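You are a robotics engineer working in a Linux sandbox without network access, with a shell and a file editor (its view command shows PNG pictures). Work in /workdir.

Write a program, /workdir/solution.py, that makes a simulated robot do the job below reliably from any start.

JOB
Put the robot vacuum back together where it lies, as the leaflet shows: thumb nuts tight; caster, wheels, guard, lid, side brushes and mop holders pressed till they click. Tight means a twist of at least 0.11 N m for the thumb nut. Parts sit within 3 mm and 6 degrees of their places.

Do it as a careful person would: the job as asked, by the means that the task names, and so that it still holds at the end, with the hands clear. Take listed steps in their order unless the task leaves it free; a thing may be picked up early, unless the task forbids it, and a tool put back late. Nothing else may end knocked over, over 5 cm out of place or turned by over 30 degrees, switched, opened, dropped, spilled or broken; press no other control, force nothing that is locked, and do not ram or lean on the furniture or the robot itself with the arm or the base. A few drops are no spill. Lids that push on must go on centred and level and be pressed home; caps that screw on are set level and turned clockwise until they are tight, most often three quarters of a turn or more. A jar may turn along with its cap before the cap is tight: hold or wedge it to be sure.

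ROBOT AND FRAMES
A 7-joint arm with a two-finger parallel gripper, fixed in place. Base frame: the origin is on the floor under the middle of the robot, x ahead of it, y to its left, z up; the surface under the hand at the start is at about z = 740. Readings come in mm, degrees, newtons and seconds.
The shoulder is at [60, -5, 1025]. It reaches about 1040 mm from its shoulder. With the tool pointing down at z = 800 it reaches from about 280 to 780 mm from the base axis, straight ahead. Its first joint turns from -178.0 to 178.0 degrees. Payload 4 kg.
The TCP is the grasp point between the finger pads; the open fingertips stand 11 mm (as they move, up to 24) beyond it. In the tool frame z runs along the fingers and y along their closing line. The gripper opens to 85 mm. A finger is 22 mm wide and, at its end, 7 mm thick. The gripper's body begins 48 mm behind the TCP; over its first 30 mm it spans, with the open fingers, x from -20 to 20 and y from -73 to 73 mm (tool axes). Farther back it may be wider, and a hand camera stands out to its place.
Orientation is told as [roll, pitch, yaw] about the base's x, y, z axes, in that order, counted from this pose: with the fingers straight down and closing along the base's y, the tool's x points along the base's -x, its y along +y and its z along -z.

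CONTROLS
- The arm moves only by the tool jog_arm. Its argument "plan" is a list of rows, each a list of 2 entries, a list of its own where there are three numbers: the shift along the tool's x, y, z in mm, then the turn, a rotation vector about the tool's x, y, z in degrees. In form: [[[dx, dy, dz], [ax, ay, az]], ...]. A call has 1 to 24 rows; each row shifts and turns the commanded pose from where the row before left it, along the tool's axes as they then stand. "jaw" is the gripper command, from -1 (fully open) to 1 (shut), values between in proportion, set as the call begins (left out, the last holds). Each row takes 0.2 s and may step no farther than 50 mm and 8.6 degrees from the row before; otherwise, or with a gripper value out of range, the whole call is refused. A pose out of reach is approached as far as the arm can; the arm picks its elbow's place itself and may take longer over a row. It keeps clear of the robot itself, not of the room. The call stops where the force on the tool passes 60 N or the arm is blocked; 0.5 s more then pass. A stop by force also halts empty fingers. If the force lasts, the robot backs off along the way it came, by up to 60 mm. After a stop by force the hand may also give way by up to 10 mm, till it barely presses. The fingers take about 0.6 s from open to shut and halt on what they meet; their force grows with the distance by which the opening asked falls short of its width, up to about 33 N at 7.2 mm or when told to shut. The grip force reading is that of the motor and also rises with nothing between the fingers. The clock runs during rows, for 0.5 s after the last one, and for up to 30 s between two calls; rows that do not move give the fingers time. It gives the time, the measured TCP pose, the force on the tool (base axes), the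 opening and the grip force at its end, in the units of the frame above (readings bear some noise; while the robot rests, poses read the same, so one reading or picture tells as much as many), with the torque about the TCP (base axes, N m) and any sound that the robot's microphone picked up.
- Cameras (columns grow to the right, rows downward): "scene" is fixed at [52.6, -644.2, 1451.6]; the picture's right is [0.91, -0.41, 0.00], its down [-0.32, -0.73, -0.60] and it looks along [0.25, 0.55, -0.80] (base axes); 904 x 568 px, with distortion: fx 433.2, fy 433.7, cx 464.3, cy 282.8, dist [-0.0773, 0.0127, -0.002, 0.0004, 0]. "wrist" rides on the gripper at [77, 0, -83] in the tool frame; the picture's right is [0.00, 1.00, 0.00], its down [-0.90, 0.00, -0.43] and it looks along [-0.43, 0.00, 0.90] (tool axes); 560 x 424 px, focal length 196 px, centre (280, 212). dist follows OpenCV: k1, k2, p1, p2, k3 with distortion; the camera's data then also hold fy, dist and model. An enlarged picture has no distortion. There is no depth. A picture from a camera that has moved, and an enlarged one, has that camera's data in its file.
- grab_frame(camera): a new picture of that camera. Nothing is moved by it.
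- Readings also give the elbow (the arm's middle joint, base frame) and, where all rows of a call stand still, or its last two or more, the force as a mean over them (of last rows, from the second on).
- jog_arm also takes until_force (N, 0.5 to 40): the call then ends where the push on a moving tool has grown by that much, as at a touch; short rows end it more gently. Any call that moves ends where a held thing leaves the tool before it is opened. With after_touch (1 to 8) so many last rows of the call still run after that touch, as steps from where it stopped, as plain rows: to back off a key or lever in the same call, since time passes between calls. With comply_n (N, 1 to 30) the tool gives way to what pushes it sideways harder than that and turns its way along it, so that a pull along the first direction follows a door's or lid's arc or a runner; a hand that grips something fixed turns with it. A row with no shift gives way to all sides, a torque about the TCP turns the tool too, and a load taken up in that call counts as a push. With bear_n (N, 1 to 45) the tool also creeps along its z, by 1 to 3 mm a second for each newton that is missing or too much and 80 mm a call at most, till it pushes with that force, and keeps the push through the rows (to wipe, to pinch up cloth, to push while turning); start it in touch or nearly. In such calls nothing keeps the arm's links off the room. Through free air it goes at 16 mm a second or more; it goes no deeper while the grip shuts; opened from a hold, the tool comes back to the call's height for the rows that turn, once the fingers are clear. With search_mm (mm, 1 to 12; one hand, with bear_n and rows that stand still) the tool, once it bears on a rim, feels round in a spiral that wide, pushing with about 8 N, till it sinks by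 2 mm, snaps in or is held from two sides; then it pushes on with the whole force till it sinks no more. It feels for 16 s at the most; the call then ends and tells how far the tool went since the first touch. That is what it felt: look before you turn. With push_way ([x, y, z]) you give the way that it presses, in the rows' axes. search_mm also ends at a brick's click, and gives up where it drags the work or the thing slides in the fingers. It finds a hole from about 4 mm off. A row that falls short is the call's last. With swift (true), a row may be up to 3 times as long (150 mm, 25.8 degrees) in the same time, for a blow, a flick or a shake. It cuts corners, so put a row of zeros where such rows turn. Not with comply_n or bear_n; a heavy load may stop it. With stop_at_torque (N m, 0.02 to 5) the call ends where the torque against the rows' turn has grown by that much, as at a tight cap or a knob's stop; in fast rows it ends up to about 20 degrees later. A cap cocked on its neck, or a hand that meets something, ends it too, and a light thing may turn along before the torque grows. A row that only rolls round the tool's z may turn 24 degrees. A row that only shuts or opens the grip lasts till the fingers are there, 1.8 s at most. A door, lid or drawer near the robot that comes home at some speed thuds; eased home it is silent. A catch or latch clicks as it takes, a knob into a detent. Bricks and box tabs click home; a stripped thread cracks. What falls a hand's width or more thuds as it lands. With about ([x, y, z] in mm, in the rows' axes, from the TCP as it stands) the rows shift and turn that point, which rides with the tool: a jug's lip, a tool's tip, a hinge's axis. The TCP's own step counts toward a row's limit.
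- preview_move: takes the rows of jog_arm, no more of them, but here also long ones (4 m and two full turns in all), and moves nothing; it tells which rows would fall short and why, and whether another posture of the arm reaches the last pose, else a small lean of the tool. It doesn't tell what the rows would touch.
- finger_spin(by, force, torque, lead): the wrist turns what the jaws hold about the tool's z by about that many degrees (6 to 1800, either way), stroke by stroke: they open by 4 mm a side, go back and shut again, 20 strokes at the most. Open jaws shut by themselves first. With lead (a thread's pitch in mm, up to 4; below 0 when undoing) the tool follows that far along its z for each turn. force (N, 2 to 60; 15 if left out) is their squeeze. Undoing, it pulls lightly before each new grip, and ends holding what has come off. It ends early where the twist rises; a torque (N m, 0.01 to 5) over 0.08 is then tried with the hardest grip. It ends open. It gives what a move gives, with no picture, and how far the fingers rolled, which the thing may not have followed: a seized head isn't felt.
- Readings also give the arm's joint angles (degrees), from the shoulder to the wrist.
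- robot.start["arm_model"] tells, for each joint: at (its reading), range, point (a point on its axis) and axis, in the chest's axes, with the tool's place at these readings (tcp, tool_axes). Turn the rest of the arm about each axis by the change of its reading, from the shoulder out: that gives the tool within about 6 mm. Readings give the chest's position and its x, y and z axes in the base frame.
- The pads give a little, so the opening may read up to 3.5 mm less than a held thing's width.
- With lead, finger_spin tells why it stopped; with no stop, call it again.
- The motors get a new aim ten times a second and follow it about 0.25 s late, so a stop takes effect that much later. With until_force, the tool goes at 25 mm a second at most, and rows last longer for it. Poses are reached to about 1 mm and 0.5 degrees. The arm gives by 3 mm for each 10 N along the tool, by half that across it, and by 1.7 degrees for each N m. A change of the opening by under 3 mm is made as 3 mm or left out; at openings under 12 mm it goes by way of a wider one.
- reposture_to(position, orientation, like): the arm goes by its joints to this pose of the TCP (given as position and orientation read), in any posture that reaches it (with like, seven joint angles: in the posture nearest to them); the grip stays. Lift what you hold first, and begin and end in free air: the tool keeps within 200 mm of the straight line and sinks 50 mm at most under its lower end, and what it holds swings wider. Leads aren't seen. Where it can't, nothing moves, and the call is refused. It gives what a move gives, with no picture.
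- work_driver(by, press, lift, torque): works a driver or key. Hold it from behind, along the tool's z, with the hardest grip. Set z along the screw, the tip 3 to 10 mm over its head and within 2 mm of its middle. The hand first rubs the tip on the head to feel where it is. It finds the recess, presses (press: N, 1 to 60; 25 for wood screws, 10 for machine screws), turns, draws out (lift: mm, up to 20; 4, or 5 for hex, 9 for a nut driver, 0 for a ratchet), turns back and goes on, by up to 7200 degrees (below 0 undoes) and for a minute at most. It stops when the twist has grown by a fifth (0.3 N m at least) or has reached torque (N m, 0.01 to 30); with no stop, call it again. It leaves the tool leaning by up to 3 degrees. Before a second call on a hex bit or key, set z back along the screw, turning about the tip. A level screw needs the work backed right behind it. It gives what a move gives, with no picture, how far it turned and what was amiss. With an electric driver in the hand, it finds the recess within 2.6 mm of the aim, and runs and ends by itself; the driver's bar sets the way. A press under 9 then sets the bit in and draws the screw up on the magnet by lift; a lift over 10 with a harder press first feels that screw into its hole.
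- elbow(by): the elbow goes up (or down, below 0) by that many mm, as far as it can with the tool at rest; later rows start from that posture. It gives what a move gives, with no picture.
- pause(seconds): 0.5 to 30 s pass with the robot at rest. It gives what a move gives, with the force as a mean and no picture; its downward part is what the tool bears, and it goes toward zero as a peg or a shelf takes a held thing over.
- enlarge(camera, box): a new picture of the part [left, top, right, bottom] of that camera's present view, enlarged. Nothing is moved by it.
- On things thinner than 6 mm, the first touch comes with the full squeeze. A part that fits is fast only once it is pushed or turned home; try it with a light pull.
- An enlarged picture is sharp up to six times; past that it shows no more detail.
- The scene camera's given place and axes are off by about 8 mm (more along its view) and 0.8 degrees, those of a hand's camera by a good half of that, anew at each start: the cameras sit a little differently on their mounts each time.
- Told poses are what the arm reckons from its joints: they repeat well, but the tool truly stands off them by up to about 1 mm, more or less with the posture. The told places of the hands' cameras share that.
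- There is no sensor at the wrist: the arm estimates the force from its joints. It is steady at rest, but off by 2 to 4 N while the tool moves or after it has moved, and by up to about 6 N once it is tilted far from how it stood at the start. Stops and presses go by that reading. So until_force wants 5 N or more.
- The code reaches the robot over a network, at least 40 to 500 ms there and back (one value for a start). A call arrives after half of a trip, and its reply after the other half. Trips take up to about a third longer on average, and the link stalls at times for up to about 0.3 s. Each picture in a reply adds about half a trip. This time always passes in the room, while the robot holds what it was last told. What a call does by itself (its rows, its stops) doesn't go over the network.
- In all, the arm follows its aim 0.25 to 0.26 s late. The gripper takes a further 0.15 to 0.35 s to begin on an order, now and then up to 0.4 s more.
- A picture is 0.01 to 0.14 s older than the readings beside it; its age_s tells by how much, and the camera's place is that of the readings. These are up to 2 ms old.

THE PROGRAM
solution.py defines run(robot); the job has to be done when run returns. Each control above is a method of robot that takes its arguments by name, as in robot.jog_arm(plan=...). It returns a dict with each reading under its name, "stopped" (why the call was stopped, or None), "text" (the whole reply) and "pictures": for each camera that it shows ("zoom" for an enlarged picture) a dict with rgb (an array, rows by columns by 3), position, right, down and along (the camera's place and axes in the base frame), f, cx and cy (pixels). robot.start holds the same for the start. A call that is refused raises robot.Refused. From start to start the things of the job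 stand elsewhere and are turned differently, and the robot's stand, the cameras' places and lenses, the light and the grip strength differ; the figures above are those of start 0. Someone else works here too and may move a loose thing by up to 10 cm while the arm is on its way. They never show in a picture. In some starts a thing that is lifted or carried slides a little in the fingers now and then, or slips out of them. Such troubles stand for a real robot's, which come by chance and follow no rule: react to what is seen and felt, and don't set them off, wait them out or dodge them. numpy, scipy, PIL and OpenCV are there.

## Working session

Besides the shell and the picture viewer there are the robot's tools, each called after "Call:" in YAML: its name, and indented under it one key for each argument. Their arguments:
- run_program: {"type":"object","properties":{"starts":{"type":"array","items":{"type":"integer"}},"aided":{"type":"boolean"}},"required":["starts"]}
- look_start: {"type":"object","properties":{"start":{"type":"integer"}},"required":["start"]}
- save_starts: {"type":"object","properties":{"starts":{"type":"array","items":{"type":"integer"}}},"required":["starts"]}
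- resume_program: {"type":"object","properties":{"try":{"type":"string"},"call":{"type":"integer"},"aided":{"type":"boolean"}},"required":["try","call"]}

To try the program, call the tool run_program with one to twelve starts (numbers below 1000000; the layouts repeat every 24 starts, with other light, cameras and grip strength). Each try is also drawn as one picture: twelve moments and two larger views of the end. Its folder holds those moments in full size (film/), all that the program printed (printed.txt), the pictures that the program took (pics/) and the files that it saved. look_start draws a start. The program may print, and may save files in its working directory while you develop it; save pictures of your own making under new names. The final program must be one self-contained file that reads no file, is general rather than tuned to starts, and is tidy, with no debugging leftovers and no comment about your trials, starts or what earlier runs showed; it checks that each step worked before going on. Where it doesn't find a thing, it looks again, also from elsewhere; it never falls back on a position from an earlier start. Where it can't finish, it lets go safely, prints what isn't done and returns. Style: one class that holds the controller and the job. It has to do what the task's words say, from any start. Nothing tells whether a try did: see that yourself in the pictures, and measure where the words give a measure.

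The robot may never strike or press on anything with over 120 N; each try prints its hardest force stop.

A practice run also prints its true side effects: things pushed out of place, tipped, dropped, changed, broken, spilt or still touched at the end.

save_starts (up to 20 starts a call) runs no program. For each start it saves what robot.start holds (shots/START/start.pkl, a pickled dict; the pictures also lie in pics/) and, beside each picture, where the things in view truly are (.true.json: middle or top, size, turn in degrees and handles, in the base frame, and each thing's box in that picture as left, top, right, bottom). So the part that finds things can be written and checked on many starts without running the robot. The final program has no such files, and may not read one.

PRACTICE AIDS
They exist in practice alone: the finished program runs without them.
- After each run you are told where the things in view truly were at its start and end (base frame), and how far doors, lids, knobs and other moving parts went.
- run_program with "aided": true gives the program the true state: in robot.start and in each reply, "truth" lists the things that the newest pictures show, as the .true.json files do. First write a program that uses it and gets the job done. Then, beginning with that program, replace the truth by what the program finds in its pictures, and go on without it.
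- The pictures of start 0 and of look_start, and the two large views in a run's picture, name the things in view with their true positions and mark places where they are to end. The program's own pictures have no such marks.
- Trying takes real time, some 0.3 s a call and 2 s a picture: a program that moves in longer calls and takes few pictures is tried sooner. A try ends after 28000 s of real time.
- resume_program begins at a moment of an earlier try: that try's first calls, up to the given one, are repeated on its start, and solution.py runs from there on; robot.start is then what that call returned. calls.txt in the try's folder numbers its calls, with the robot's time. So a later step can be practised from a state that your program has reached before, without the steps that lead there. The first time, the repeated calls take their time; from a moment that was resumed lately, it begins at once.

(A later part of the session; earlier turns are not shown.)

```bash
cd /workdir; cat dev/p1_geom.py; cat dev/p2_things.py
```

```text
"""Reassembles the robot vacuum in the order of its leaflet.

Every thing is a small model of boxes and rods. Colours in the wrist camera say roughly where
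a thing is, its edges say exactly where. The same fit calibrates the camera on the vacuum,
measures how a part sits in the fingers and checks it in its seat.
Lengths are mm, angles degrees, poses 4x4 matrices in the base frame unless said otherwise.
"""
from itertools import islice, product
from types import SimpleNamespace as Record

import cv2
import numpy as np
from scipy.spatial.transform import Rotation

EYE = np.eye(3)
UP = EYE[2]
BOTH = (1, -1)
CORNERS = np.array([(x, y, z) for x in BOTH for y in BOTH for z in BOTH])
RING = np.array([(np.cos(angle), np.sin(angle), z) for angle in np.arange(12) * np.pi / 6 for z in BOTH])


# ---------------------------------------------------------------- poses

def turn(axis, degrees):
    return cv2.Rodrigues(np.radians(degrees) * np.asarray(axis, float))[0]


def rotvec(rotation):
    return Rotation.from_matrix(rotation).as_rotvec(degrees=True)


def pose(position=(0, 0, 0), rotation=EYE):
    frame = np.eye(4)
    frame[:3, :3], frame[:3, 3] = rotation, position
    return frame


def flat(x, y, z, yaw=0.0):
    return pose((x, y, z), turn(UP, yaw))


def inverse(frame):
    return pose(-frame[:3, :3].T @ frame[:3, 3], frame[:3, :3].T)


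def apply(frame, points):
    return np.asarray(points, float) @ frame[:3, :3].T + frame[:3, 3]


def shifted(frame, offset):
    return pose(frame[:3, 3] + offset, frame[:3, :3])


def nudged(frame, step):
    """The frame shifted by step[:3] and turned about its own origin by step[3:]."""
    return pose(frame[:3, 3] + step[:3], turn(step[3:], 1.0) @ frame[:3, :3])


def difference(frame, origin):
    """The step that nudges origin onto frame."""
    return np.r_[frame[:3, 3] - origin[:3, 3], rotvec(frame[:3, :3] @ origin[:3, :3].T)]


def heading(vector):
    return np.degrees(np.arctan2(vector[1], vector[0]))


def wrap(angle, period=360.0):
    return (angle + period / 2) % period - period / 2


def unit(vectors):
    return vectors / np.maximum(np.linalg.norm(vectors, axis=-1, keepdims=True), 1e-9)


def norm(vector):
    return float(np.linalg.norm(vector))


# ---------------------------------------------------------------- shapes

def box(size, foot, colour, at=(0, 0), bevel=0.0, hole=None, yaw=0.0, base=np.eye(4)):
    """A box standing at height foot over base; hole is the length and width of a shaft through it."""
    return Record(round=False, half=np.array(size) / 2, frame=base @ flat(*at, foot + size[2] / 2, yaw),
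                  colour=colour, bevel=bevel, hole=None if hole is None else np.array(hole) / 2)


def rod(diameter, length, foot, colour, at=(0, 0), bevel=0.0, hole=None, axis=EYE):
    """A cylinder standing at height foot, then turned about its middle by axis."""
    solid = box((diameter, diameter, length), foot, colour, at, bevel, hole and (hole, hole))
    solid.round, solid.frame = True, solid.frame @ pose(rotation=axis)
    return solid


def spread(length):
    """Evenly spaced stations between -1 and 1 for an edge of this length."""
    count = max(2, int(round(length / 2.5)))
    return (np.arange(count) + 0.5) / count * 2 - 1


def edge_rows(points, tangent, first, second, bevel=0.0):
    """Edge samples: core point, tangent, the normals of the two faces, the bevel's radius."""
    columns = np.broadcast_arrays(points - bevel * (first + second), tangent, first, second)
    return np.c_[np.hstack(columns), np.full(len(points), bevel)]


def outline(half, height, rounded=False, top=1, wall=0, bevel=0.0):
    """Edge samples round a level rectangle or circle; wall is 1 outside, -1 in a hole, 0 for paint."""
    if rounded:
        angle = spread(max(2 * np.pi * half[0], 80)) * np.pi
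        out = np.c_[np.cos(angle), np.sin(angle), 0 * angle]
        points = out * half[0]
    else:
        sides = [(sign * EYE[k], EYE[1 - k] * half[1 - k] * 0.94, half[k]) for k in (0, 1) for sign in (1, -1)]
        runs = [np.outer(spread(2 * norm(along)), along) + normal * far for normal, along, far in sides]
        out = np.vstack([np.tile(side[0], (len(run), 1)) for side, run in zip(sides, runs)])
        points = np.vstack(runs)
    return edge_rows(points + height * UP, np.cross(UP, out), top * UP, wall * out if wall else top * UP, bevel)


def moved_edges(frame, rows):
    turned = (rows[:, :12].reshape(-1, 4, 3) @ frame[:3, :3].T).reshape(-1, 12)
    turned[:, :3] += frame[:3, 3]
    return np.c_[turned, rows[:, 12]]


def paint(size, height, at=(0, 0), yaw=0.0):
    """Edge samples of a level mark: a rectangle, or a disc where size is one number."""
    rounded = np.isscalar(size)
    return moved_edges(flat(*at, 0, yaw), outline(np.broadcast_to(size, 2) / 2, height, rounded))


def ball_edges(radius, height):
    """Edge samples that lie on a ball's outline from wherever it is seen."""
    tangents = unit(np.array([way for way in np.ndindex(3, 3, 3) if way != (1, 1, 1)]) - 1.0)
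    tangents = np.vstack([tangents @ turn((1, 2, 3), degrees) for degrees in (0, 8)])
    return edge_rows(np.tile(height * UP, (len(tangents), 1)), tangents, 0 * UP, 0 * UP, radius)


def solid_edges(solid):
    half, rows = solid.half, []
    for top in (1, -1):
        rows.append(outline(half, top * half[2], solid.round, top, 1, solid.bevel))
        if solid.hole is not None:
            rows.append(outline(solid.hole, top * half[2], solid.round, top, -1))
    upright = np.outer(spread(2 * half[2]) * 0.85, half * UP)
    for sign in (1, -1):
        if solid.round:
            rows.append(edge_rows(upright, sign * UP, 0 * UP, 0 * UP, half[0]))
        else:
            rows += [edge_rows(upright + half * (sign, other, 0), UP, sign * EYE[0], other * EYE[1], solid.bevel)
                     for other in (1, -1)]
    return moved_edges(solid.frame, np.vstack(rows))


def shape(solids, rough=(), marks=()):
    """A model: solids with true edges, rough solids that only give colour and hide things, marks."""
    edges = [solid_edges(solid) for solid in solids] + list(marks) + [np.zeros((0, 13))]
    solids = [*solids, *rough]
    hull = np.vstack([apply(solid.frame, solid.half * (RING if solid.round else CORNERS)) for solid in solids])
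    middle = (hull.min(0) + hull.max(0)) / 2
    return Record(solids=solids, edges=np.vstack(edges), hull=hull, middle=middle,
                  radius=1.04 * np.linalg.norm(hull - middle, axis=1).max())


def span(half, rounded, origin, rays):
    """Where rays enter and leave a box or an upright cylinder that is centred on zero."""
    safe = np.where(np.abs(rays) < 1e-9, 1e-9, rays)
    one, two = (-half - origin) / safe, (half - origin) / safe
    near, far = np.maximum.reduce(list(np.minimum(one, two).T)), np.minimum.reduce(list(np.maximum(one, two).T))
    if rounded:
        a = np.maximum(safe[:, 0] ** 2 + safe[:, 1] ** 2, 1e-12)
        b = (origin[:2] * safe[:, :2]).sum(1)
        square = b * b - a * (origin[:2] @ origin[:2] - half[0] ** 2)
        root = np.sqrt(np.maximum(square, 0))
        near = np.where(square > 0, np.maximum(near, (-b - root) / a), np.inf)
        far = np.minimum(far, (-b + root) / a)
    return near, far


def cast(things, origin, rays, grow=0.0):
    """Distance and colour at which each ray first meets one of the (shape, pose) things."""
    depth, colour = np.full(len(rays), np.inf), np.full(len(rays), -1)
    for model, frame in things:
        line = apply(frame, model.middle) - origin
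        chosen = np.flatnonzero(line @ line - (rays @ line) ** 2 < (model.radius + 2 * abs(grow)) ** 2)
        for solid in model.solids if len(chosen) else ():
            place = frame @ solid.frame
            start, way = (origin - place[:3, 3]) @ place[:3, :3], rays[chosen] @ place[:3, :3]
            near, far = span(solid.half + grow, solid.round, start, way)
            if solid.hole is not None:
                enter, leave = span(np.r_[np.maximum(solid.hole - grow, 0), 1e4], solid.round, start, way)
                near = np.where((enter < near) & (near < leave), leave, near)
            hit = (near < far) & (near > 0) & (near < depth[chosen])
            depth[chosen[hit]], colour[chosen[hit]] = near[hit], solid.colour
    return depth, colour


def clearance(things, points, enough=80.0):
    """Distance from each point to the nearest of the (shape, pose) things, up to enough."""
    best = np.full(len(points), enough)
    for model, frame in things:
        chosen = np.flatnonzero(np.linalg.norm(points - apply(frame, model.middle), axis=1) < model.radius + enough)
        for solid in model.solids if len(chosen) else ():
            local = np.abs(apply(inverse(frame @ solid.frame), points[chosen]))
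            if solid.round:
                local = np.c_[np.hypot(local[:, 0], local[:, 1]), np.zeros(len(local)), local[:, 2]]
            gap = local - solid.half
            outside = np.linalg.norm(np.maximum(gap, 0), axis=1) + np.minimum(gap.max(1), 0)
            if solid.hole is not None:
                outside = np.maximum(outside, (solid.hole - local[:, :2]).min(1))
            best[chosen] = np.minimum(best[chosen], outside)
    return best


# ---------------------------------------------------------------- edges in pictures

def project(view, points):
    local = (points - view.frame[:3, 3]) @ view.frame[:3, :3]
    return view.centre + view.f * local[..., :2] / np.maximum(local[..., 2:], 1.0)


def rays_through(view, pixels):
    return unit(np.c_[(pixels - view.centre) / view.f, np.ones(len(pixels))]) @ view.frame[:3, :3].T


def in_picture(view, pixels, margin=0.0):
    return ((pixels > margin) & (pixels < np.array(view.rgb.shape[1::-1]) - margin)).all(-1)


def visible_edges(view, model, frame, others=()):
    """The model's edge points that the view can see, their tangents, and which are on the outline."""
    rows = moved_edges(frame, model.edges)
    core, tangent, first, second, bevel = np.split(rows, [3, 6, 9, 12], axis=1)
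    eye = view.frame[:3, 3]
    sight = unit(eye - core)
    facing = np.c_[(first * sight).sum(1), (second * sight).sum(1)]
    limb = ~first.any(1)
    rim = limb | (facing.min(1) < 0.08)
    across = unit(np.cross(tangent, sight))
    across *= np.where(limb, 1, np.sign((across * (first + second)).sum(1)))[:, None]
    points = core + bevel * np.where(rim[:, None], across, unit(first + second))
    keep = (limb | (facing.max(1) > 0.08)) & (np.abs((tangent * sight).sum(1)) < 0.95)
    keep &= in_picture(view, project(view, points), 4)
    points, tangent, rim = points[keep], tangent[keep], rim[keep]
    distance, rays = np.linalg.norm(points - eye, axis=1), unit(points - eye)
    keep = cast([(model, frame)], eye, rays, -0.5)[0] > distance - 1.5
    keep &= cast(others, eye, rays, 1.0)[0] > distance - 2.5
    return points[keep], tangent[keep], rim[keep]


def match_edges(view, points, tangent, reach):
    """For each edge point, the best change of colour within reach mm across it in the picture."""
    pixels = project(view, points)
    along = unit(project(view, points + tangent) - pixels)
    normal = along[:, ::-1] * (1, -1)
    scale = view.f / ((points - view.frame[:3, 3]) @ view.frame[:3, 2])
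    limit = np.maximum(reach * scale, 2.0)
    steps = np.arange(-int(limit.max()) - 2, int(limit.max()) + 3)
    profile = 0
    for slide in (-2, 0, 2):
        grid = (pixels + slide * along - 0.5)[:, None] + steps[None, :, None] * normal[:, None]
        profile += cv2.remap(view.smooth, grid.astype(np.float32), None, cv2.INTER_LINEAR, borderMode=cv2.BORDER_REPLICATE)
    slope = np.linalg.norm(profile[:, 2:] - profile[:, :-2], axis=2) / 3
    before, middle, after = slope[:, :-2], slope[:, 1:-1], slope[:, 2:]
    contrast = middle / (profile[:, 2:-2].mean(2) / 3 + 25)
    offsets = steps[2:-2] / limit[:, None]
    merit = np.where((middle >= before) & (middle > after) & (np.abs(offsets) <= 1),
                     np.sqrt(contrast) * np.exp(-offsets ** 2), 0)
    best = (np.arange(len(points)), merit.argmax(1))
    bend = np.minimum(before[best] - 2 * middle[best] + after[best], -1e-6)
    offset = steps[2:-2][best[1]] + np.clip(0.5 * (before[best] - after[best]) / bend, -0.5, 0.5)
    weight = np.where(merit[best] > 0, np.clip(contrast[best] / 0.12 - 0.3, 0, 1), 0)
    return Record(points=points, normal=normal, scale=scale, weight=weight,
                  level=(pixels * normal).sum(1) + offset)


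def edge_misses(view, match, points=None):
    """How far, in mm, the model's edge points lie from the edges found for them."""
    pixels = project(view, match.points if points is None else points)
    return ((pixels * match.normal).sum(1) - match.level) / match.scale


def robust_step(miss, slope, weight, reach, prior, drift):
    """The least-squares step for linearised misses that pays little heed to the stray ones."""
    step = np.zeros(len(drift))
    for _ in range(5):
        trust = weight / (1 + ((miss + slope @ step) / (0.35 * reach)) ** 2) ** 2 / 0.8 ** 2
        step = -np.linalg.solve(slope.T * trust @ slope + prior, slope.T * trust @ miss + prior @ drift)
    return step


def fit(views, model, frame, doubt, others=(), reaches=(3.0, 2.0, 1.2, 0.7, 0.5), axes=EYE):
    """Refines a pose on the edges in the views; doubt holds its six errors along and about axes.

    Returns the pose and the share of the model's outline that lies on an edge in the pictures.
    """
    guess, support = frame, 0.0
    basis = np.kron(np.eye(2), axes)
    prior = basis / np.square(doubt) @ basis.T
    for reach in reaches:
        seen = [(view, visible_edges(view, model, frame, [*others, *view.hand])) for view in views]
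        seen = [(view, match_edges(view, points, tangent, reach), rim)
                for view, (points, tangent, rim) in seen if len(points) > 5]
        if not seen:
            return guess, 0.0
        local = [apply(inverse(frame), match.points) for _, match, _ in seen]
        weight = np.concatenate([match.weight * np.where(rim, 1, 0.6) for _, match, rim in seen])

        def misses(trial):
            return np.concatenate([edge_misses(view, match, apply(trial, points))
                                   for (view, match, _), points in zip(seen, local)])

        miss = misses(frame)
        slope = np.array([misses(nudged(frame, step)) - miss for step in 0.01 * np.eye(6)]).T / 0.01
        step = robust_step(miss, slope, weight, reach, prior, difference(frame, guess))
        frame = nudged(frame, step)
        counts = np.concatenate([np.where(rim, 1, 0.3) for _, _, rim in seen])
        near = np.abs(miss + slope @ step) < np.concatenate([0.3 + 0.5 / match.scale for _, match, _ in seen])
        support = float((counts * near * np.concatenate([m.weight > 0.15 for _, m, _ in seen])).sum() / counts.sum())
    return frame, support
from p1_geom import *  #DEV


# ---------------------------------------------------------------- the things of the job

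WOOD, DARK, LIGHT, RED, YELLOW, GREEN, TEAL, SKY, BLUE, PURPLE, STEEL, MIXED, UNSEEN = range(13)
CLICK, THREAD = "click", "thread"
ALONG_X, ALONG_Y = turn(EYE[1], 90), turn(EYE[0], 90)
DECK_HEIGHT = 66.0

# The vacuum's frame lies in the middle of its deck, with x toward the caster.
STUDS = [(80, 51 * side) for side in BOTH]
BRUSH_PEGS = [(96, 106 * side) for side in BOTH]
MOP_PEGS = [(-87, 93 * side) for side in BOTH]
WHEEL_BAYS = [(0, 127 * side) for side in BOTH]
POCKETS = [((31, 31), (132, 0)), ((39, 77), (80, 0)), ((27, 71), (-58, 0)), ((57, 99), (-109, 0)),
           *[((89, 37), at) for at in WHEEL_BAYS]]
SENSORS = [((x, y * side), yaw * side) for x, y, yaw in ((137.6, 58.4, 23), (60.8, 136.5, 66), (-131.8, 70.1, 152))
           for side in BOTH]
VACUUM = shape(
    [],
    [rod(330, DECK_HEIGHT - 0.5, -DECK_HEIGHT, LIGHT), *[rod(6, 14, 0, MIXED, at) for at in STUDS],
     *[rod(10, 9, 0, MIXED, at) for at in BRUSH_PEGS + MOP_PEGS],
     *[box((*size, 0.2), -0.4, DARK, at) for size, at in [*POCKETS, ((54, 138), (0, 0))]],
     *[rod(32, 0.2, -0.4, YELLOW, at) for at in BRUSH_PEGS], *[rod(40, 0.2, -0.4, TEAL, at) for at in MOP_PEGS]],
    [*[paint(size, 0, at) for size, at in POCKETS], paint((74.7, 187.2), 0),
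     *[paint(31.9, 0.3, at) for at in BRUSH_PEGS], *[paint(39.8, 0.3, at) for at in MOP_PEGS],
     *[paint((6.6, 15.6), 0.3, at, yaw) for at, yaw in SENSORS]])

# The leaflet's frame lies in the middle of its front foot, with x toward the wall.
LEAFLET_FACE = pose(rotation=turn(EYE[1], -60)) @ pose((152, 0, 0))
LEAFLET = shape([], [box((304, 427, 1), -1, LIGHT, base=LEAFLET_FACE), box((304, 427, 1), 0, MIXED, (152, 0)),
                     box((304, 427, 1), -1, MIXED, base=flat(304, 0, 0, 180) @ LEAFLET_FACE)],
                [moved_edges(LEAFLET_FACE, paint((304, 427), 0))])
WALL = shape([], [box((100, 3000, 1200), 0, MIXED, (50, 0))])


def grip(width, height, floor, yaw=90, at=(0, 0), seats=True):
    """Where the pads may hold a part: closing along yaw (None: any), with no fingertip under floor."""
    return Record(width=width, point=np.r_[at, height], floor=floor, yaw=yaw, seats=seats, frame=np.eye(4))


def end_grip(tall):
    """A grip from underside to top, for a part that lies on its side."""
    hold = grip(tall, -1, -9, at=(0, -tall / 2), seats=False)
    hold.frame = pose(rotation=ALONG_Y.T)
    return hold


def kind(name, model, grips, seats, level, entry, top, period=180, yaw=90, rolls=(0,), fastening=None, straddle=0.0,
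         soft=False, give=0.0):
    """A sort of part. Its frame lies in the middle of its underside, with x along its length.

    Seated, that frame lies at one of the seats, at the height level over the deck and turned by yaw;
    entry is the height at which it first meets the vacuum. It looks the same after a turn by period
    (0: round), and may lie rolled about its x by any of rolls. The fingertips, opened to straddle,
    push it home at its own height top, where it may yield by give.
    """
    main = max((solid for solid in model.solids if solid.colour != MIXED), key=lambda solid: solid.half.prod())
    return Record(name=name, model=model, grips=grips, seats=seats, level=level, entry=entry, top=top, period=period,
                  yaw=yaw, rolls=rolls, fastening=fastening, straddle=straddle, soft=soft, give=give, colour=main.colour)


def arm_of_brush(size, foot, colour, radius, bevel=0.0):
    return [box(size, foot, colour, turn(UP, yaw)[:2, 0] * radius, bevel, yaw=yaw) for yaw in (0, 120, 240)]


KINDS = [
    kind("water cartridge",
         shape([box((70.1, 26.1, 32.1), 0, SKY, bevel=1.6)], [rod(14, 1, 32, MIXED)], [paint(13.8, 32.8)]),
         [grip(26, 24, 2), grip(70, 24, 2, 0), end_grip(32)], [(-58, 0)], -22, 0, 32, rolls=(0, 90, 180)),
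    kind("ball caster",
         shape([box((30.1, 30.1, 30.1), 0, LIGHT, bevel=1.6)], [rod(21, 6, 30, STEEL), rod(14, 4, 36, STEEL)],
               [ball_edges(12, 29)]),
         [grip(30, 21, 2), grip(30, 21, 2, 0), end_grip(41)], [(132, 0)], -20, 0, 41, 90, rolls=(0, 90),
         fastening=CLICK),
    kind("battery pack",
         shape([box((76.1, 38.1, 30.1), 0, BLUE, bevel=1.6)], [box((54.5, 20.7, 0.3), 30, LIGHT)],
               [paint((54.5, 20.7), 30.2)]),
         [grip(38, 21, 2), grip(76, 21, 2, 0, seats=False), end_grip(30)], [(80, 0)], -31, 0, 30, rolls=(0, 90, 180)),
    kind("battery cover",
         shape([box((126.1, 49.6, 3.3), 0, DARK), box((40, 11.9, 12), 3.3, DARK, bevel=1.6)], [],
               [paint(7.7, 3.3, (51.1 * side, 0)) for side in BOTH]),
         [grip(12, 11, 4.5), grip(40, 11, 4.5, 0)], [(80, 0)], 0, 14, 15),
    kind("thumb nut",
         shape([rod(21.8, 10.8, 0, MIXED)], [rod(22, 0.4, 11.4, YELLOW, hole=6.5)], [paint(6.5, 11.8)]),
         [grip(22.5, 8, 1.5, None), end_grip(12)], STUDS, 3.5, 14, 12.3, 0, rolls=(0, 90), fastening=THREAD),
    kind("brush roller",
         shape([box((12, 27.6, 22.3), 0, YELLOW, (75.9 * side, 0), 1) for side in BOTH],
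               [rod(25, 138, 14 - 69, RED, axis=ALONG_X)]),
         [grip(26, 13, 2)], [(0, 0)], -26.5, -4, 27),
    kind("roller guard",
         shape([box((186.1, 73.5, 4), 0, DARK, hole=(142, 38.7)),
                *[box((36.1, 9.1, 12), 4, MIXED, (0, 24.5 * side), 1.6) for side in BOTH]]),
         [grip(58, 11.5, 5.2), *[grip(36, 11.5, 5.2, 0, (0, 24.5 * side), False) for side in BOTH]],
         [(0, 0)], -4, 0, 16, fastening=CLICK, straddle=42),
    kind("dust cassette",
         shape([box((98, 56, 40.1), 0, PURPLE, bevel=0.8, hole=(75.3, 43.8))], [box((76, 44, 10), 0, MIXED)]),
         [grip(56, 30, 2), *[grip(11.4, 30, 14, 0, (43.3 * side, 0), False) for side in BOTH]],
         [(-109, 0)], -40, 0, 40, straddle=44),
    kind("foam filter",
         shape([box((74.2, 42.2, 12.1), 0, DARK, bevel=1.8)]),
         [grip(42, 11, 1.5), grip(74, 9, 1.5, 0, seats=False)], [(-109, 0)], -30, 0, 12, soft=True, give=3),
    kind("pleated filter",
         shape([box((74.1, 42.1, 14.2), 0, GREEN, bevel=1.8)], [box((66, 34, 0.4), 14, LIGHT)],
               [paint((66.1, 34.1), 14.3)]),
         [grip(42, 12, 1.5), grip(74, 9, 1.5, 0, seats=False)], [(-109, 0)], -18, 0, 14, rolls=(0, 180), give=5),
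    kind("cassette lid",
         shape([box((97.9, 55.9, 3), 3, PURPLE), box((39.6, 12.1, 11.7), 6, PURPLE, bevel=1.6)],
               [box((74, 42, 3), 0, PURPLE)]),
         [grip(12, 13.5, 7.2), grip(40, 13.5, 7.2, 0)], [(-109, 0)], -3, 0, 18, fastening=CLICK),
    kind("side brush",
         shape([rod(26.2, 12.8, 0, YELLOW), *arm_of_brush((9.2, 5.7, 2.9), 0.9, YELLOW, 17.5, 0.8)],
               [rod(22, 2.1, 12.8, YELLOW), *arm_of_brush((16, 4, 2), 1, DARK, 31)], [paint(22, 14.9)]),
         [grip(26, 11, 5, None)], BRUSH_PEGS, 0, 9, 15.2, 120, fastening=CLICK),
    kind("drive wheel",
         shape([box((88.1, 36.2, 30), 0, DARK, bevel=1.6), rod(59.8, 19, 32.2 - 9.5, DARK, axis=ALONG_Y),
                rod(38.2, 20.5, 32.2 - 10.25, LIGHT, axis=ALONG_Y)]),
         [grip(20.4, 41, 31), grip(60, 33, 32, 0, seats=False), end_grip(62)], WHEEL_BAYS, -30, 0, 62, yaw=0,
         rolls=(0, 90), fastening=CLICK),
    kind("mop holder",
         shape([rod(72.4, 3.3, 0, TEAL), rod(24.1, 11.9, 3.3, TEAL, bevel=0.9)]),
         [grip(24, 11, 4.5, None)], MOP_PEGS, 1.5, 9, 15.6, 0, fastening=CLICK),
    kind("mop pad",
         shape([rod(58.3, 13.5, 0, LIGHT, bevel=0.4, hole=25.4)]),
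         [grip(58, 8.5, 1.5, None)], MOP_PEGS, 4.5, 17, 13.7, 0, straddle=36),
]


# ---------------------------------------------------------------- the arm and its hand

FLIP = np.diag([1.0, -1.0, -1.0])
OPEN = 85.0


def pointing(side, lean=0.0):
    """Tool axes with the camera toward the heading side and the fingers leaning that way from straight down."""
    return turn(UP, side) @ turn(EYE[1], -lean) @ FLIP


def fingertip(opening):
    """How far the fingertips stand beyond the TCP; they swing on links as the hand opens."""
    return np.sqrt(57.15 ** 2 - (opening / 2 - 5.5) ** 2) - 32.9


def hand_shape(opening):
    """What of the hand hides things from its camera, in the tool frame."""
    tip, inner = fingertip(opening), opening / 2
    return shape([], [box((76, 90, 40), -100, UNSEEN), *[
        box((width, thick, tall), tip - back - tall, UNSEEN, (0, side * (inner + gap + thick / 2)))
        for width, thick, tall, back, gap in ((22, 7.5, 38, 0, 0), (22, 16, 26, 13, 0), (40, 76 - inner, 70, 33, -3))
        for side in BOTH]])


def hand_balls(opening):
    """Balls (x, y, z, radius) in the tool frame that cover the hand and the wrist."""
    tip, inner = fingertip(opening), opening / 2
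    balls = [(x, side * (inner + out), tip - back, radius) for side in BOTH
             for x, out, back, radius in ((-8, 3.5, 3.5, 3.5), (0, 3.5, 3.5, 3.5), (8, 3.5, 3.5, 3.5), (-6, 5, 13, 6),
                                          (6, 5, 13, 6), (-4, 8, 25, 9), (4, 8, 25, 9), (-6, 11, 40, 13), (6, 11, 40, 13),
                                          (-7, 21, 52, 12), (7, 21, 52, 12))]
    balls += [(0, y, -66, 22) for y in (-52, -20, 20, 52)] + [(0, 0, z, 46) for z in range(-112, -330, -35)]
    return np.array(balls + [(84, 0, -98, 27), (62, 28, -165, 32), (62, -28, -165, 32), (-46, 0, -125, 24)])


def arm_sizes(start):
    model = start["arm_model"]
    joints = np.array(model["point"]) + start["chest position"]
    return Record(shoulder=np.r_[joints[0, :2], joints[1, 2]], upper=norm(joints[3] - joints[1]),
                  fore=norm(joints[5] - joints[3]), hand=norm(np.array(model["tcp"]) - model["point"][5]))


def posture(arm, tool, least_lift=5.0):
    """Joint angles with the elbow straight up, or None where the pose is not comfortably reached."""
    line = tool[:3, 3] - arm.hand * tool[:3, 2] - arm.shoulder
    reach = norm(line)
    if not 240 < reach < arm.upper + arm.fore - 7 or norm(line[:2]) < 150:
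        return None
    lift = np.degrees(np.arccos(line[2] / reach) - np.arccos(
        (arm.upper ** 2 + reach ** 2 - arm.fore ** 2) / (2 * arm.upper * reach)))
    elbow = np.degrees(np.arccos((reach ** 2 - arm.upper ** 2 - arm.fore ** 2) / (2 * arm.upper * arm.fore)))
    wrist = (turn(UP, heading(line)) @ turn(EYE[1], lift + elbow)).T @ tool[:3, :3]
    roll, bend = -heading(wrist[:, 2]), np.degrees(np.arccos(np.clip(wrist[2, 2], -1, 1)))
    spin = wrap(180 - heading(wrist[2, :2] * (-1, 1)))
    if lift < least_lift or abs(roll) > 110 or not 10 < bend < 109 or abs(spin) > 160:
        return None
    return np.array([heading(line), lift, 0, elbow, roll, bend, spin])


def around_shoulder(arm, tool):
    """A pose as bearing, radius, height, lean (two angles) and twist, all seen from the shoulder."""
    line = tool[:3, 3] - arm.shoulder
    axes = turn(UP, -heading(line)) @ tool[:3, :3]
    lean = unit(np.cross(-UP, axes[:, 2])) * np.degrees(np.arccos(np.clip(-axes[2, 2], -1, 1)))
    return np.r_[heading(line), norm(line[:2]), line[2], lean[:2], heading(turn(-lean, 1.0) @ axes[:, 0])]


def from_shoulder(arm, numbers):
    bearing = turn(UP, numbers[0])
    return pose(arm.shoulder + bearing @ (numbers[1], 0, numbers[2]),
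                bearing @ turn(np.r_[numbers[3:5], 0], 1.0) @ pointing(numbers[5]))


def swing(arm, start, goal):
    """Poses from start to goal round the shoulder, twisting the way that the last joint allows."""
    first, last = around_shoulder(arm, start), around_shoulder(arm, goal)
    change = last - first
    travel = norm(np.r_[np.radians(change[0]) * max(first[1], last[1]), change[1:3]])
    count = int(max(travel / 44, norm(np.r_[change[3:5], abs(change[0]) + abs(change[5])]) / 7.5)) + 1
    return [from_shoulder(arm, first + change * (k + 1) / count) for k in range(count)]


def straight(start, goal, stride=48.0):
    change = difference(goal, start)
    count = int(max(norm(change[:3]) / stride, norm(change[3:]) / 8.3)) + 1
    return [nudged(start, change * (k + 1) / count) for k in range(count)]
```

```bash
cd /workdir; cat dev/p3_sight.py; cat dev/p4_plan.py
```

```text
from p2_things import *  #DEV


# ---------------------------------------------------------------- colours in pictures

HUES = ((10, RED), (44, WOOD), (75, YELLOW), (160, GREEN), (194, TEAL), (212, SKY), (243, BLUE), (310, PURPLE),
        (361, RED))
DECK_TINT = np.array([0.95, 1.0, 1.07])


def colours(smooth, balance):
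    """Each pixel's colour class; balance holds the gains that make grey things grey."""
    rgb = cv2.GaussianBlur(smooth, (0, 0), 0.6) * balance.astype(np.float32)
    hue, saturation, value = cv2.split(cv2.cvtColor(rgb, cv2.COLOR_RGB2HSV))
    limits, names = np.array(HUES).T
    classes = names[np.searchsorted(limits, hue)]
    green, blue = rgb[..., 1], rgb[..., 2]
    classes[(classes == WOOD) & (hue > 31) & (green - blue > 0.32 * (green + blue + 6))] = YELLOW
    grey = saturation * value < 0.24 * value + 4
    classes[grey] = np.where(value > 105, LIGHT, DARK)[grey]
    return classes.astype(np.uint8)


def make_view(picture, lens, balance, bias):
    """A picture with its camera's pose: as told, less the offset bias, then corrected by the pose lens."""
    axes = np.c_[picture["right"], picture["down"], picture["along"]]
    told = pose(picture["position"] - bias, Rotation.from_matrix(axes).as_matrix())
    rgb = np.asarray(picture["rgb"])
    smooth = cv2.GaussianBlur(rgb.astype(np.float32), (0, 0), 0.8)
    return Record(rgb=rgb, smooth=smooth, classes=colours(smooth, balance), told=told, frame=told @ lens,
                  f=picture["f"], centre=np.array([picture["cx"], picture["cy"]]), hand=[])


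def mounting(views, tools):
    """The camera's told pose on the tool, and the level offset between its told places and the tool's."""
    rows = np.vstack([np.c_[tool[:3, :3], EYE[:, :2]] for tool in tools])
    lines = np.concatenate([view.told[:3, 3] - tool[:3, 3] for view, tool in zip(views, tools)])
    numbers = np.linalg.lstsq(rows, lines, rcond=None)[0]
    turns = Rotation.from_matrix([tool[:3, :3].T @ view.told[:3, :3] for view, tool in zip(views, tools)])
    return pose(numbers[:3], turns.mean().as_matrix()), np.r_[numbers[3:], 0]


def sample(view, image, points, outside=UNSEEN):
    """What an image of the view's size holds at these points of the room."""
    pixels = project(view, points)
    seen = in_picture(view, pixels)
    column, row = np.moveaxis(np.where(seen[..., None], pixels, 0).astype(int), -1, 0)
    return np.where(seen.reshape(seen.shape + (1,) * (image.ndim - 2)), image[row, column], outside)


def on_plane(view, pixels, height):
    rays = rays_through(view, np.reshape(pixels, (-1, 2)))
    return view.frame[:3, 3] + rays * ((height - view.frame[2, 3]) / np.minimum(rays[:, 2], -0.02))[:, None]


def sketch(view, point, cell, known=()):
    """A coarse copy of the view with cells of about that many mm at point; known things are blanked as MIXED.

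    Its mask cut holds what the hand hides and the picture's border.
    """
    eye = view.frame[:3, 3]
    scale = view.f / ((point - eye) @ view.frame[:3, 2])
    stride = max(1, int(round(cell * scale)))
    classes = view.classes[stride // 2::stride, stride // 2::stride].copy()
    coarse = Record(classes=classes, rgb=classes, frame=view.frame, f=view.f / stride, cell=stride / scale,
                    centre=(view.centre - stride // 2 - 0.5) / stride + 0.5)
    coarse.pixels = np.indices(classes.shape)[::-1].reshape(2, -1).T + 0.5
    coarse.rays = rays_through(coarse, coarse.pixels)
    coarse.cut = blank_out(coarse, view.hand) | ~in_picture(coarse, coarse.pixels, 1).reshape(classes.shape)
    blank_out(coarse, known)
    return coarse


def blank_out(coarse, things):
    hidden = (cast(things, coarse.frame[:3, 3], coarse.rays, 3.0)[1] >= 0).reshape(coarse.classes.shape)
    coarse.classes[hidden] = MIXED
    return hidden


def overlap(coarse, model, frame, search):
    """Slides a thing's picture by up to search mm to where it explains most of a sketch.

    Returns its pose there, the area that it explains, and that area as a share of its own.
    """
    middle = apply(frame, model.middle)
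    outline_pixels = project(coarse, apply(frame, model.hull))
    rim, reach = int(7 / coarse.cell) + 2, int(search / coarse.cell) + 1
    size = np.array(coarse.classes.shape[::-1])
    low = np.clip(outline_pixels.min(0), -size, size).astype(int) - rim
    columns, rows = np.clip(outline_pixels.max(0), 0, 2 * size).astype(int) + rim - low
    pixels = np.indices((rows, columns))[::-1].reshape(2, -1).T + low + 0.5
    drawn = cast([(model, frame)], coarse.frame[:3, 3], rays_through(coarse, pixels))[1].reshape(rows, columns)
    areas = {colour: np.count_nonzero(drawn == colour) for colour in set(np.unique(drawn)) - {-1, MIXED}}
    if not areas:
        return frame, 0.0, 0.0
    weights = {colour: min(np.sqrt(max(areas.values()) / area), 3) for colour, area in areas.items()}
    seen = cv2.warpAffine(coarse.classes, np.c_[np.eye(2), reach - low], (int(columns + 2 * reach), int(rows + 2 * reach)),
                          flags=cv2.INTER_NEAREST, borderValue=UNSEEN)
    inner, outer = (cv2.dilate(np.uint8(drawn >= 0), np.ones((2 * k + 1, 2 * k + 1), np.uint8)) for k in (1, rim))
    bare, blank = seen == WOOD, seen == MIXED
    layers = [(-0.5 * ~(bare | blank), outer - inner)]
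    for colour, weight in weights.items():
        worths = (0, -0.4, 1) if colour == STEEL else (0, -1, -0.4)
        layers.append((np.select([seen == colour, blank, bare], [1, *worths[:2]], worths[2]), weight * (drawn == colour)))
    gain = sum(cv2.matchTemplate(np.float32(worth), np.float32(mask), cv2.TM_CCORR) for worth, mask in layers)
    row, column = np.unravel_index(cv2.GaussianBlur(gain, (0, 0), 0.7).argmax(), gain.shape)
    moved = on_plane(coarse, project(coarse, middle) + (column - reach, row - reach), middle[2])[0]
    shown = max(1 - blank[row:row + rows, column:column + columns][drawn >= 0].mean(), 0.6)
    share = float(gain[row, column] / sum(weights[colour] * area for colour, area in areas.items()) / shown)
    return shifted(frame, moved - middle), share * shown * sum(areas.values()) * coarse.cell ** 2, share


def best_overlap(coarse, model, frames, search, step):
    """The best of these poses after sliding, refined in its turn about the vertical within step degrees."""
    best = max((overlap(coarse, model, frame, search) for frame in frames), key=lambda result: result[2])
    for part in (0.5, 0.25) if best[2] > 0.1 else ():
        turns = [nudged(best[0], np.r_[0, 0, 0, 0, 0, side * part * step]) for side in ((0, 1, -1) if step else (0,))]
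        best = max((overlap(coarse, model, frame, search * part) for frame in turns), key=lambda result: result[2])
    return best


def resting(model, rotation, point):
    """The pose in which the model lies on the level of point with its middle over it."""
    return pose(point - np.r_[(rotation @ model.middle)[:2], (model.hull @ rotation[2]).min()], rotation)


def calibrate(views, frame, deck):
    """The lens correction and the vacuum's pose that best explain the views, given the felt height of its deck."""
    seen = []
    for view in views:
        shown = best_overlap(sketch(view, frame[:3, 3], 2), VACUUM, [frame], 25, 3)[0]
        shown, support = fit([view], VACUUM, shown, (8, 8, 8, 0.7, 0.7, 2), (), (5, 4, 3, 2, 1.2, 0.7, 0.5))
        if support > 0.65:
            match = match_edges(view, *visible_edges(view, VACUUM, shown, view.hand)[:2], 0.6)
            seen.append((view, match, apply(inverse(shown), match.points)))
    if len(seen) < 4:
        raise RuntimeError("the vacuum's edges are not clear in the pictures")

    def misses(numbers):
        for (view, _, _), slip in zip(seen, numbers[10:].reshape(-1, 6)):
            view.frame = nudged(view.told @ nudged(np.eye(4), numbers[:6]), slip)
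        return np.concatenate([edge_misses(view, match, apply(flat(*numbers[6:10]), local))
                               for view, match, local in seen])

    numbers = first = np.r_[np.zeros(6), frame[:2, 3], deck or frame[2, 3], heading(frame[:3, 0]), np.zeros(6 * len(seen))]
    doubt = np.r_[6, 6, 6, 0.6, 0.6, 0.6, 20, 20, 0.1 if deck else 20, 5, np.tile([0.3] * 3 + [0.04] * 3, len(seen))]
    weight = np.concatenate([match.weight for _, match, _ in seen])
    for reach in (50, 10, 2, 0.8):
        miss = misses(numbers)
        slope = np.array([misses(numbers + step) - miss for step in 0.01 * np.eye(len(numbers))]).T / 0.01
        numbers = numbers + robust_step(miss, slope, weight, reach, np.diag(doubt ** -2.0), numbers - first)
    for view in views:
        view.frame = view.told
    return nudged(np.eye(4), numbers[:6]), flat(*numbers[6:10])


DEBUG = lambda *a: None  #DEV
def ways_to_lie(sort):
    """The rotations in which a kind of part may rest, and the step between their turns."""
    for roll in sort.rolls:
        period = 360 if roll % 180 else sort.period
        step = 0 if period == 0 else 10 if sort.model.radius > 60 else 15
        yield [turn(UP, yaw) @ turn(EYE[0], roll) for yaw in range(0, period or 1, step or 1)], step


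def fit_lying(view, sort, frame, others):
    """The exact pose of a part that rests on a level surface, and how well the edges bear it out."""
    spin = 5.0 if sort.period or frame[2, 2] < 0.5 else 0.01
    return fit([view], sort.model, frame, (4, 4, 0.2, 0.05, 0.05, spin), others, (4.0, 2.5, 1.5, 0.8, 0.5))


def fit_held(view, sort, frame):
    """The pose of a part in the fingers, which may have slid or pivoted there, and how well the edges bear it out.

    A small part shows too little perspective to tell a pivot or a sideways shift from a slide downward.
    """
    axes, twist = view.tool[:3, :3], 1.0 if sort.period or frame[2, 2] < 0.5 else 0.3
    firm, loose, pivots = (1.2, 0.8, 0.4, 0.4, 0.7, twist), (1.5, 0.8, 2, 0.8, 4, twist), (0, 7, -7, 18, -18)
    if sort.model.radius < 16:
        firm, loose, pivots = (0.3, 0.8, 1.5, 0.3, 0.3, twist), (0.3, 0.8, 2, 0.3, 0.3, twist), (0,)
    best = fit([view], sort.model, frame, firm, (), (2.5, 1.5, 0.8, 0.5), axes)
    bar = best[1] + 0.08
    pad = apply(view.tool, (0, 0, 15))
    for slide, pivot in product((0, 3, 6, 10), pivots) if bar < 1 else ():
        guess = pose(pad - slide * UP, turn(axes[:, 1], pivot)) @ pose(-pad) @ frame
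        trial = fit([view], sort.model, guess, loose, (), (3.0, 1.8, 1.0, 0.5), axes)
        merit = trial[1] - 0.002 * abs(pivot)
        if merit > bar:
            best, bar = trial, merit
    return best


def hidden(view, model, frame, others):
    """Whether the hand or other things hide much of a part."""
    eye = view.frame[:3, 3]
    lines = apply(frame, 0.7 * model.hull + 0.3 * model.middle) - eye
    return np.mean(cast([*others, *view.hand], eye, unit(lines), 3.0)[0] < np.linalg.norm(lines, axis=1)) > 0.25


def patches(coarse, colour):
    """The middles of the patches of one colour that are big enough for a part and not cut off."""
    square = np.ones((3, 3), np.uint8)
    filled = np.uint8(coarse.classes == colour)
    if colour in (DARK, LIGHT):
        filled = cv2.morphologyEx(np.uint8(~np.isin(coarse.classes, (WOOD, MIXED))), cv2.MORPH_OPEN, square)
    regions = cv2.connectedComponents(filled)[1]
    whole = ~np.isin(regions, [0, *np.unique(regions[cv2.dilate(np.uint8(coarse.cut), square) > 0])])
    mask = np.uint8(whole & (coarse.classes == colour))
    mask = cv2.morphologyEx(mask, cv2.MORPH_OPEN if colour == DARK else cv2.MORPH_CLOSE, square)
    _, _, stats, middles = cv2.connectedComponentsWithStats(mask)
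    areas = stats[1:, cv2.CC_STAT_AREA] * coarse.cell ** 2
    return [middles[k + 1] + 0.5 for k in np.argsort(-areas) if (80 if colour == YELLOW else 200) < areas[k] < 25000]


def recognise(view, coarse, colour, point, others):
    """The part of that main colour which lies at point, or None."""
    best = None
    for sort in (sort for sort in KINDS if sort.colour == colour):
        for rotations, step in ways_to_lie(sort):
            frames = [resting(sort.model, rotation, point) for rotation in rotations]
            frame, area, share = best_overlap(coarse, sort.model, frames, 0.5 * sort.model.radius + 8, step)
            if share > 0.35:
                frame, support = fit_lying(view, sort, frame, others)
                DEBUG(sort, frame, area, share, support)  #DEV
                merit = np.sqrt(area) * share * (support + 0.1) * (1 if frame[2, 2] > 0.5 else 0.85)
                if support > 0.35 and share + support > 1.15 and (best is None or merit > best.merit):
                    best = Record(kind=sort, frame=frame, merit=merit, trust=share + support)
    return best


def table_outline(views, centre):
    """The corners of the wooden top on which centre lies, as far as 900 mm from it."""
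    steps = 5.0 * np.arange(-180, 181)
    grid = np.stack([*np.meshgrid(steps, steps), np.zeros((361, 361))], -1)
    radius = np.linalg.norm(grid, axis=-1)

    def wood(frame):
        votes = []
        for view in views:
            mask = sample(view, view.classes, apply(frame, grid)) == WOOD
            shade = sample(view, view.smooth[..., 1], apply(frame, grid))
            usual = np.median(shade[mask & (radius < 480)]) if (mask & (radius < 480)).any() else 0
            votes.append(np.select([mask & (shade > 1.6 * usual), mask & (shade > 0.6 * usual)], [-1, 1]))
        mask = np.uint8(np.sum(votes, 0) > 0)
        return cv2.morphologyEx(mask, cv2.MORPH_OPEN, cv2.getStructuringElement(cv2.MORPH_ELLIPSE, (9, 9)))

    frame = flat(*centre, cv2.minAreaRect(cv2.findNonZero(wood(pose(centre)) * (radius < 560)))[2])
    mask = wood(frame)
    (left, right), (low, high) = (steps[profile > 0.5 * profile.max()][[0, -1]] for profile in (mask.sum(0), mask.sum(1)))
    return apply(frame, [(left, low, 0), (right, low, 0), (right, high, 0), (left, high, 0)])[:, :2]


def inside(corners, points):
    """How far inside a convex outline the points lie, in plan."""
    sides = unit(np.roll(corners, -1, 0) - corners)
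    offsets = np.asarray(points)[..., None, :2] - corners
    return (sides[:, 0] * offsets[..., 1] - sides[:, 1] * offsets[..., 0]).min(-1)
from p3_sight import *  #DEV


# ---------------------------------------------------------------- grasps

PAD_INSET = 6.0
SLACK = 12.0


def grasps_of(sort):
    """The tool poses, in a part's frame, that take it by one of its grips.

    tilt is the fingers' lean about their closing line. skew is a twist that the part loses as they close.
    """
    found = []
    for hold in sort.grips:
        for yaw in range(0, 360, 15) if hold.yaw is None else (hold.yaw, hold.yaw + 180):
            for tilt in range(-135, 136, 15):
                axes = pointing(yaw - 90, tilt)
                sine, cosine = np.sin(np.radians(tilt)), np.cos(np.radians(tilt))
                corner = -np.sign(sine) * min(5.0, 10 * abs(sine), 10 * abs(cosine))
                drop = PAD_INSET * cosine + (11 - abs(corner)) * abs(sine)
                point = np.r_[hold.point[:2], max(hold.point[2], hold.floor + drop)]
                local = hold.frame @ pose(point - axes @ (corner, 0, fingertip(hold.width) - PAD_INSET), axes)
                found += [Record(local=local, width=hold.width, tilt=tilt, skew=skew,
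                                 opening=min(OPEN, hold.width + SLACK + 1.1 * abs(skew)),
                                 seats=hold.seats and skew == 0 and abs(tilt) <= (0 if sort.fastening == THREAD else 15),
                                 cost=0.02 * hold.width + abs(skew) + 3 * (not hold.seats))
                          for skew in ((0,) if hold.yaw is None or hold.width > 62 else (0, 12, -12, 24, -24))]
    return found


def taking(grasp, frame):
    """The tool pose at which a grasp closes on a part."""
    tool = frame @ grasp.local
    pad = apply(tool, (0, 0, fingertip(grasp.width) - PAD_INSET))
    return flat(*pad, grasp.skew) @ pose(-pad) @ tool


def backed(tool, distance):
    return shifted(tool, -distance * tool[:3, 2])


def lean_of(tool):
    return np.degrees(np.arccos(np.clip(-tool[2, 2], -1, 1)))


def faces_down(tool):
    """Whether the fingers point more or less down, with their closing line level."""
    return tool[2, 2] < -0.24 and abs(tool[2, 1]) < 0.2


def overhead(tool):
    """The pose from which the hand comes in to work at a tool pose."""
    return shifted(backed(tool, 45), 30 * UP)


def strain(arm, tool):
    """How awkward it is to work at a tool pose; infinite where it or the poses over it are out of reach."""
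    joints = posture(arm, tool)
    if joints is None or posture(arm, shifted(tool, 45 * UP)) is None or posture(arm, overhead(tool)) is None:
        return np.inf
    return 0.3 * lean_of(tool) + 0.02 * abs(joints[6]) + 0.03 * abs(joints[4]) + 6 * max(-tool[2, 0], 0)


def alike(tool, other):
    """Whether two tool poses put the fingers in much the same places."""
    return norm(tool[:3, 3] - other[:3, 3]) < 15 and abs(tool[:3, 1] @ other[:3, 1]) > 0.97


def hand_gap(things, floor, tools, opening):
    """The least distance between the hand, at any of these poses, and the things or the level floor."""
    balls = hand_balls(opening)
    points, radii = np.vstack([apply(tool, balls[:, :3]) for tool in tools]), np.tile(balls[:, 3], len(tools))
    near_tips = radii < 10
    return min((clearance(things, points) - radii).min(), (points[:, 2] - radii - floor + 6 * near_tips).min())


def seat_poses(sort, vacuum, place):
    """All poses in which a part sits at this place of the vacuum."""
    step = sort.period or 15
    return [vacuum @ flat(*place, sort.level, sort.yaw + yaw) for yaw in range(0, 360, step)]
```

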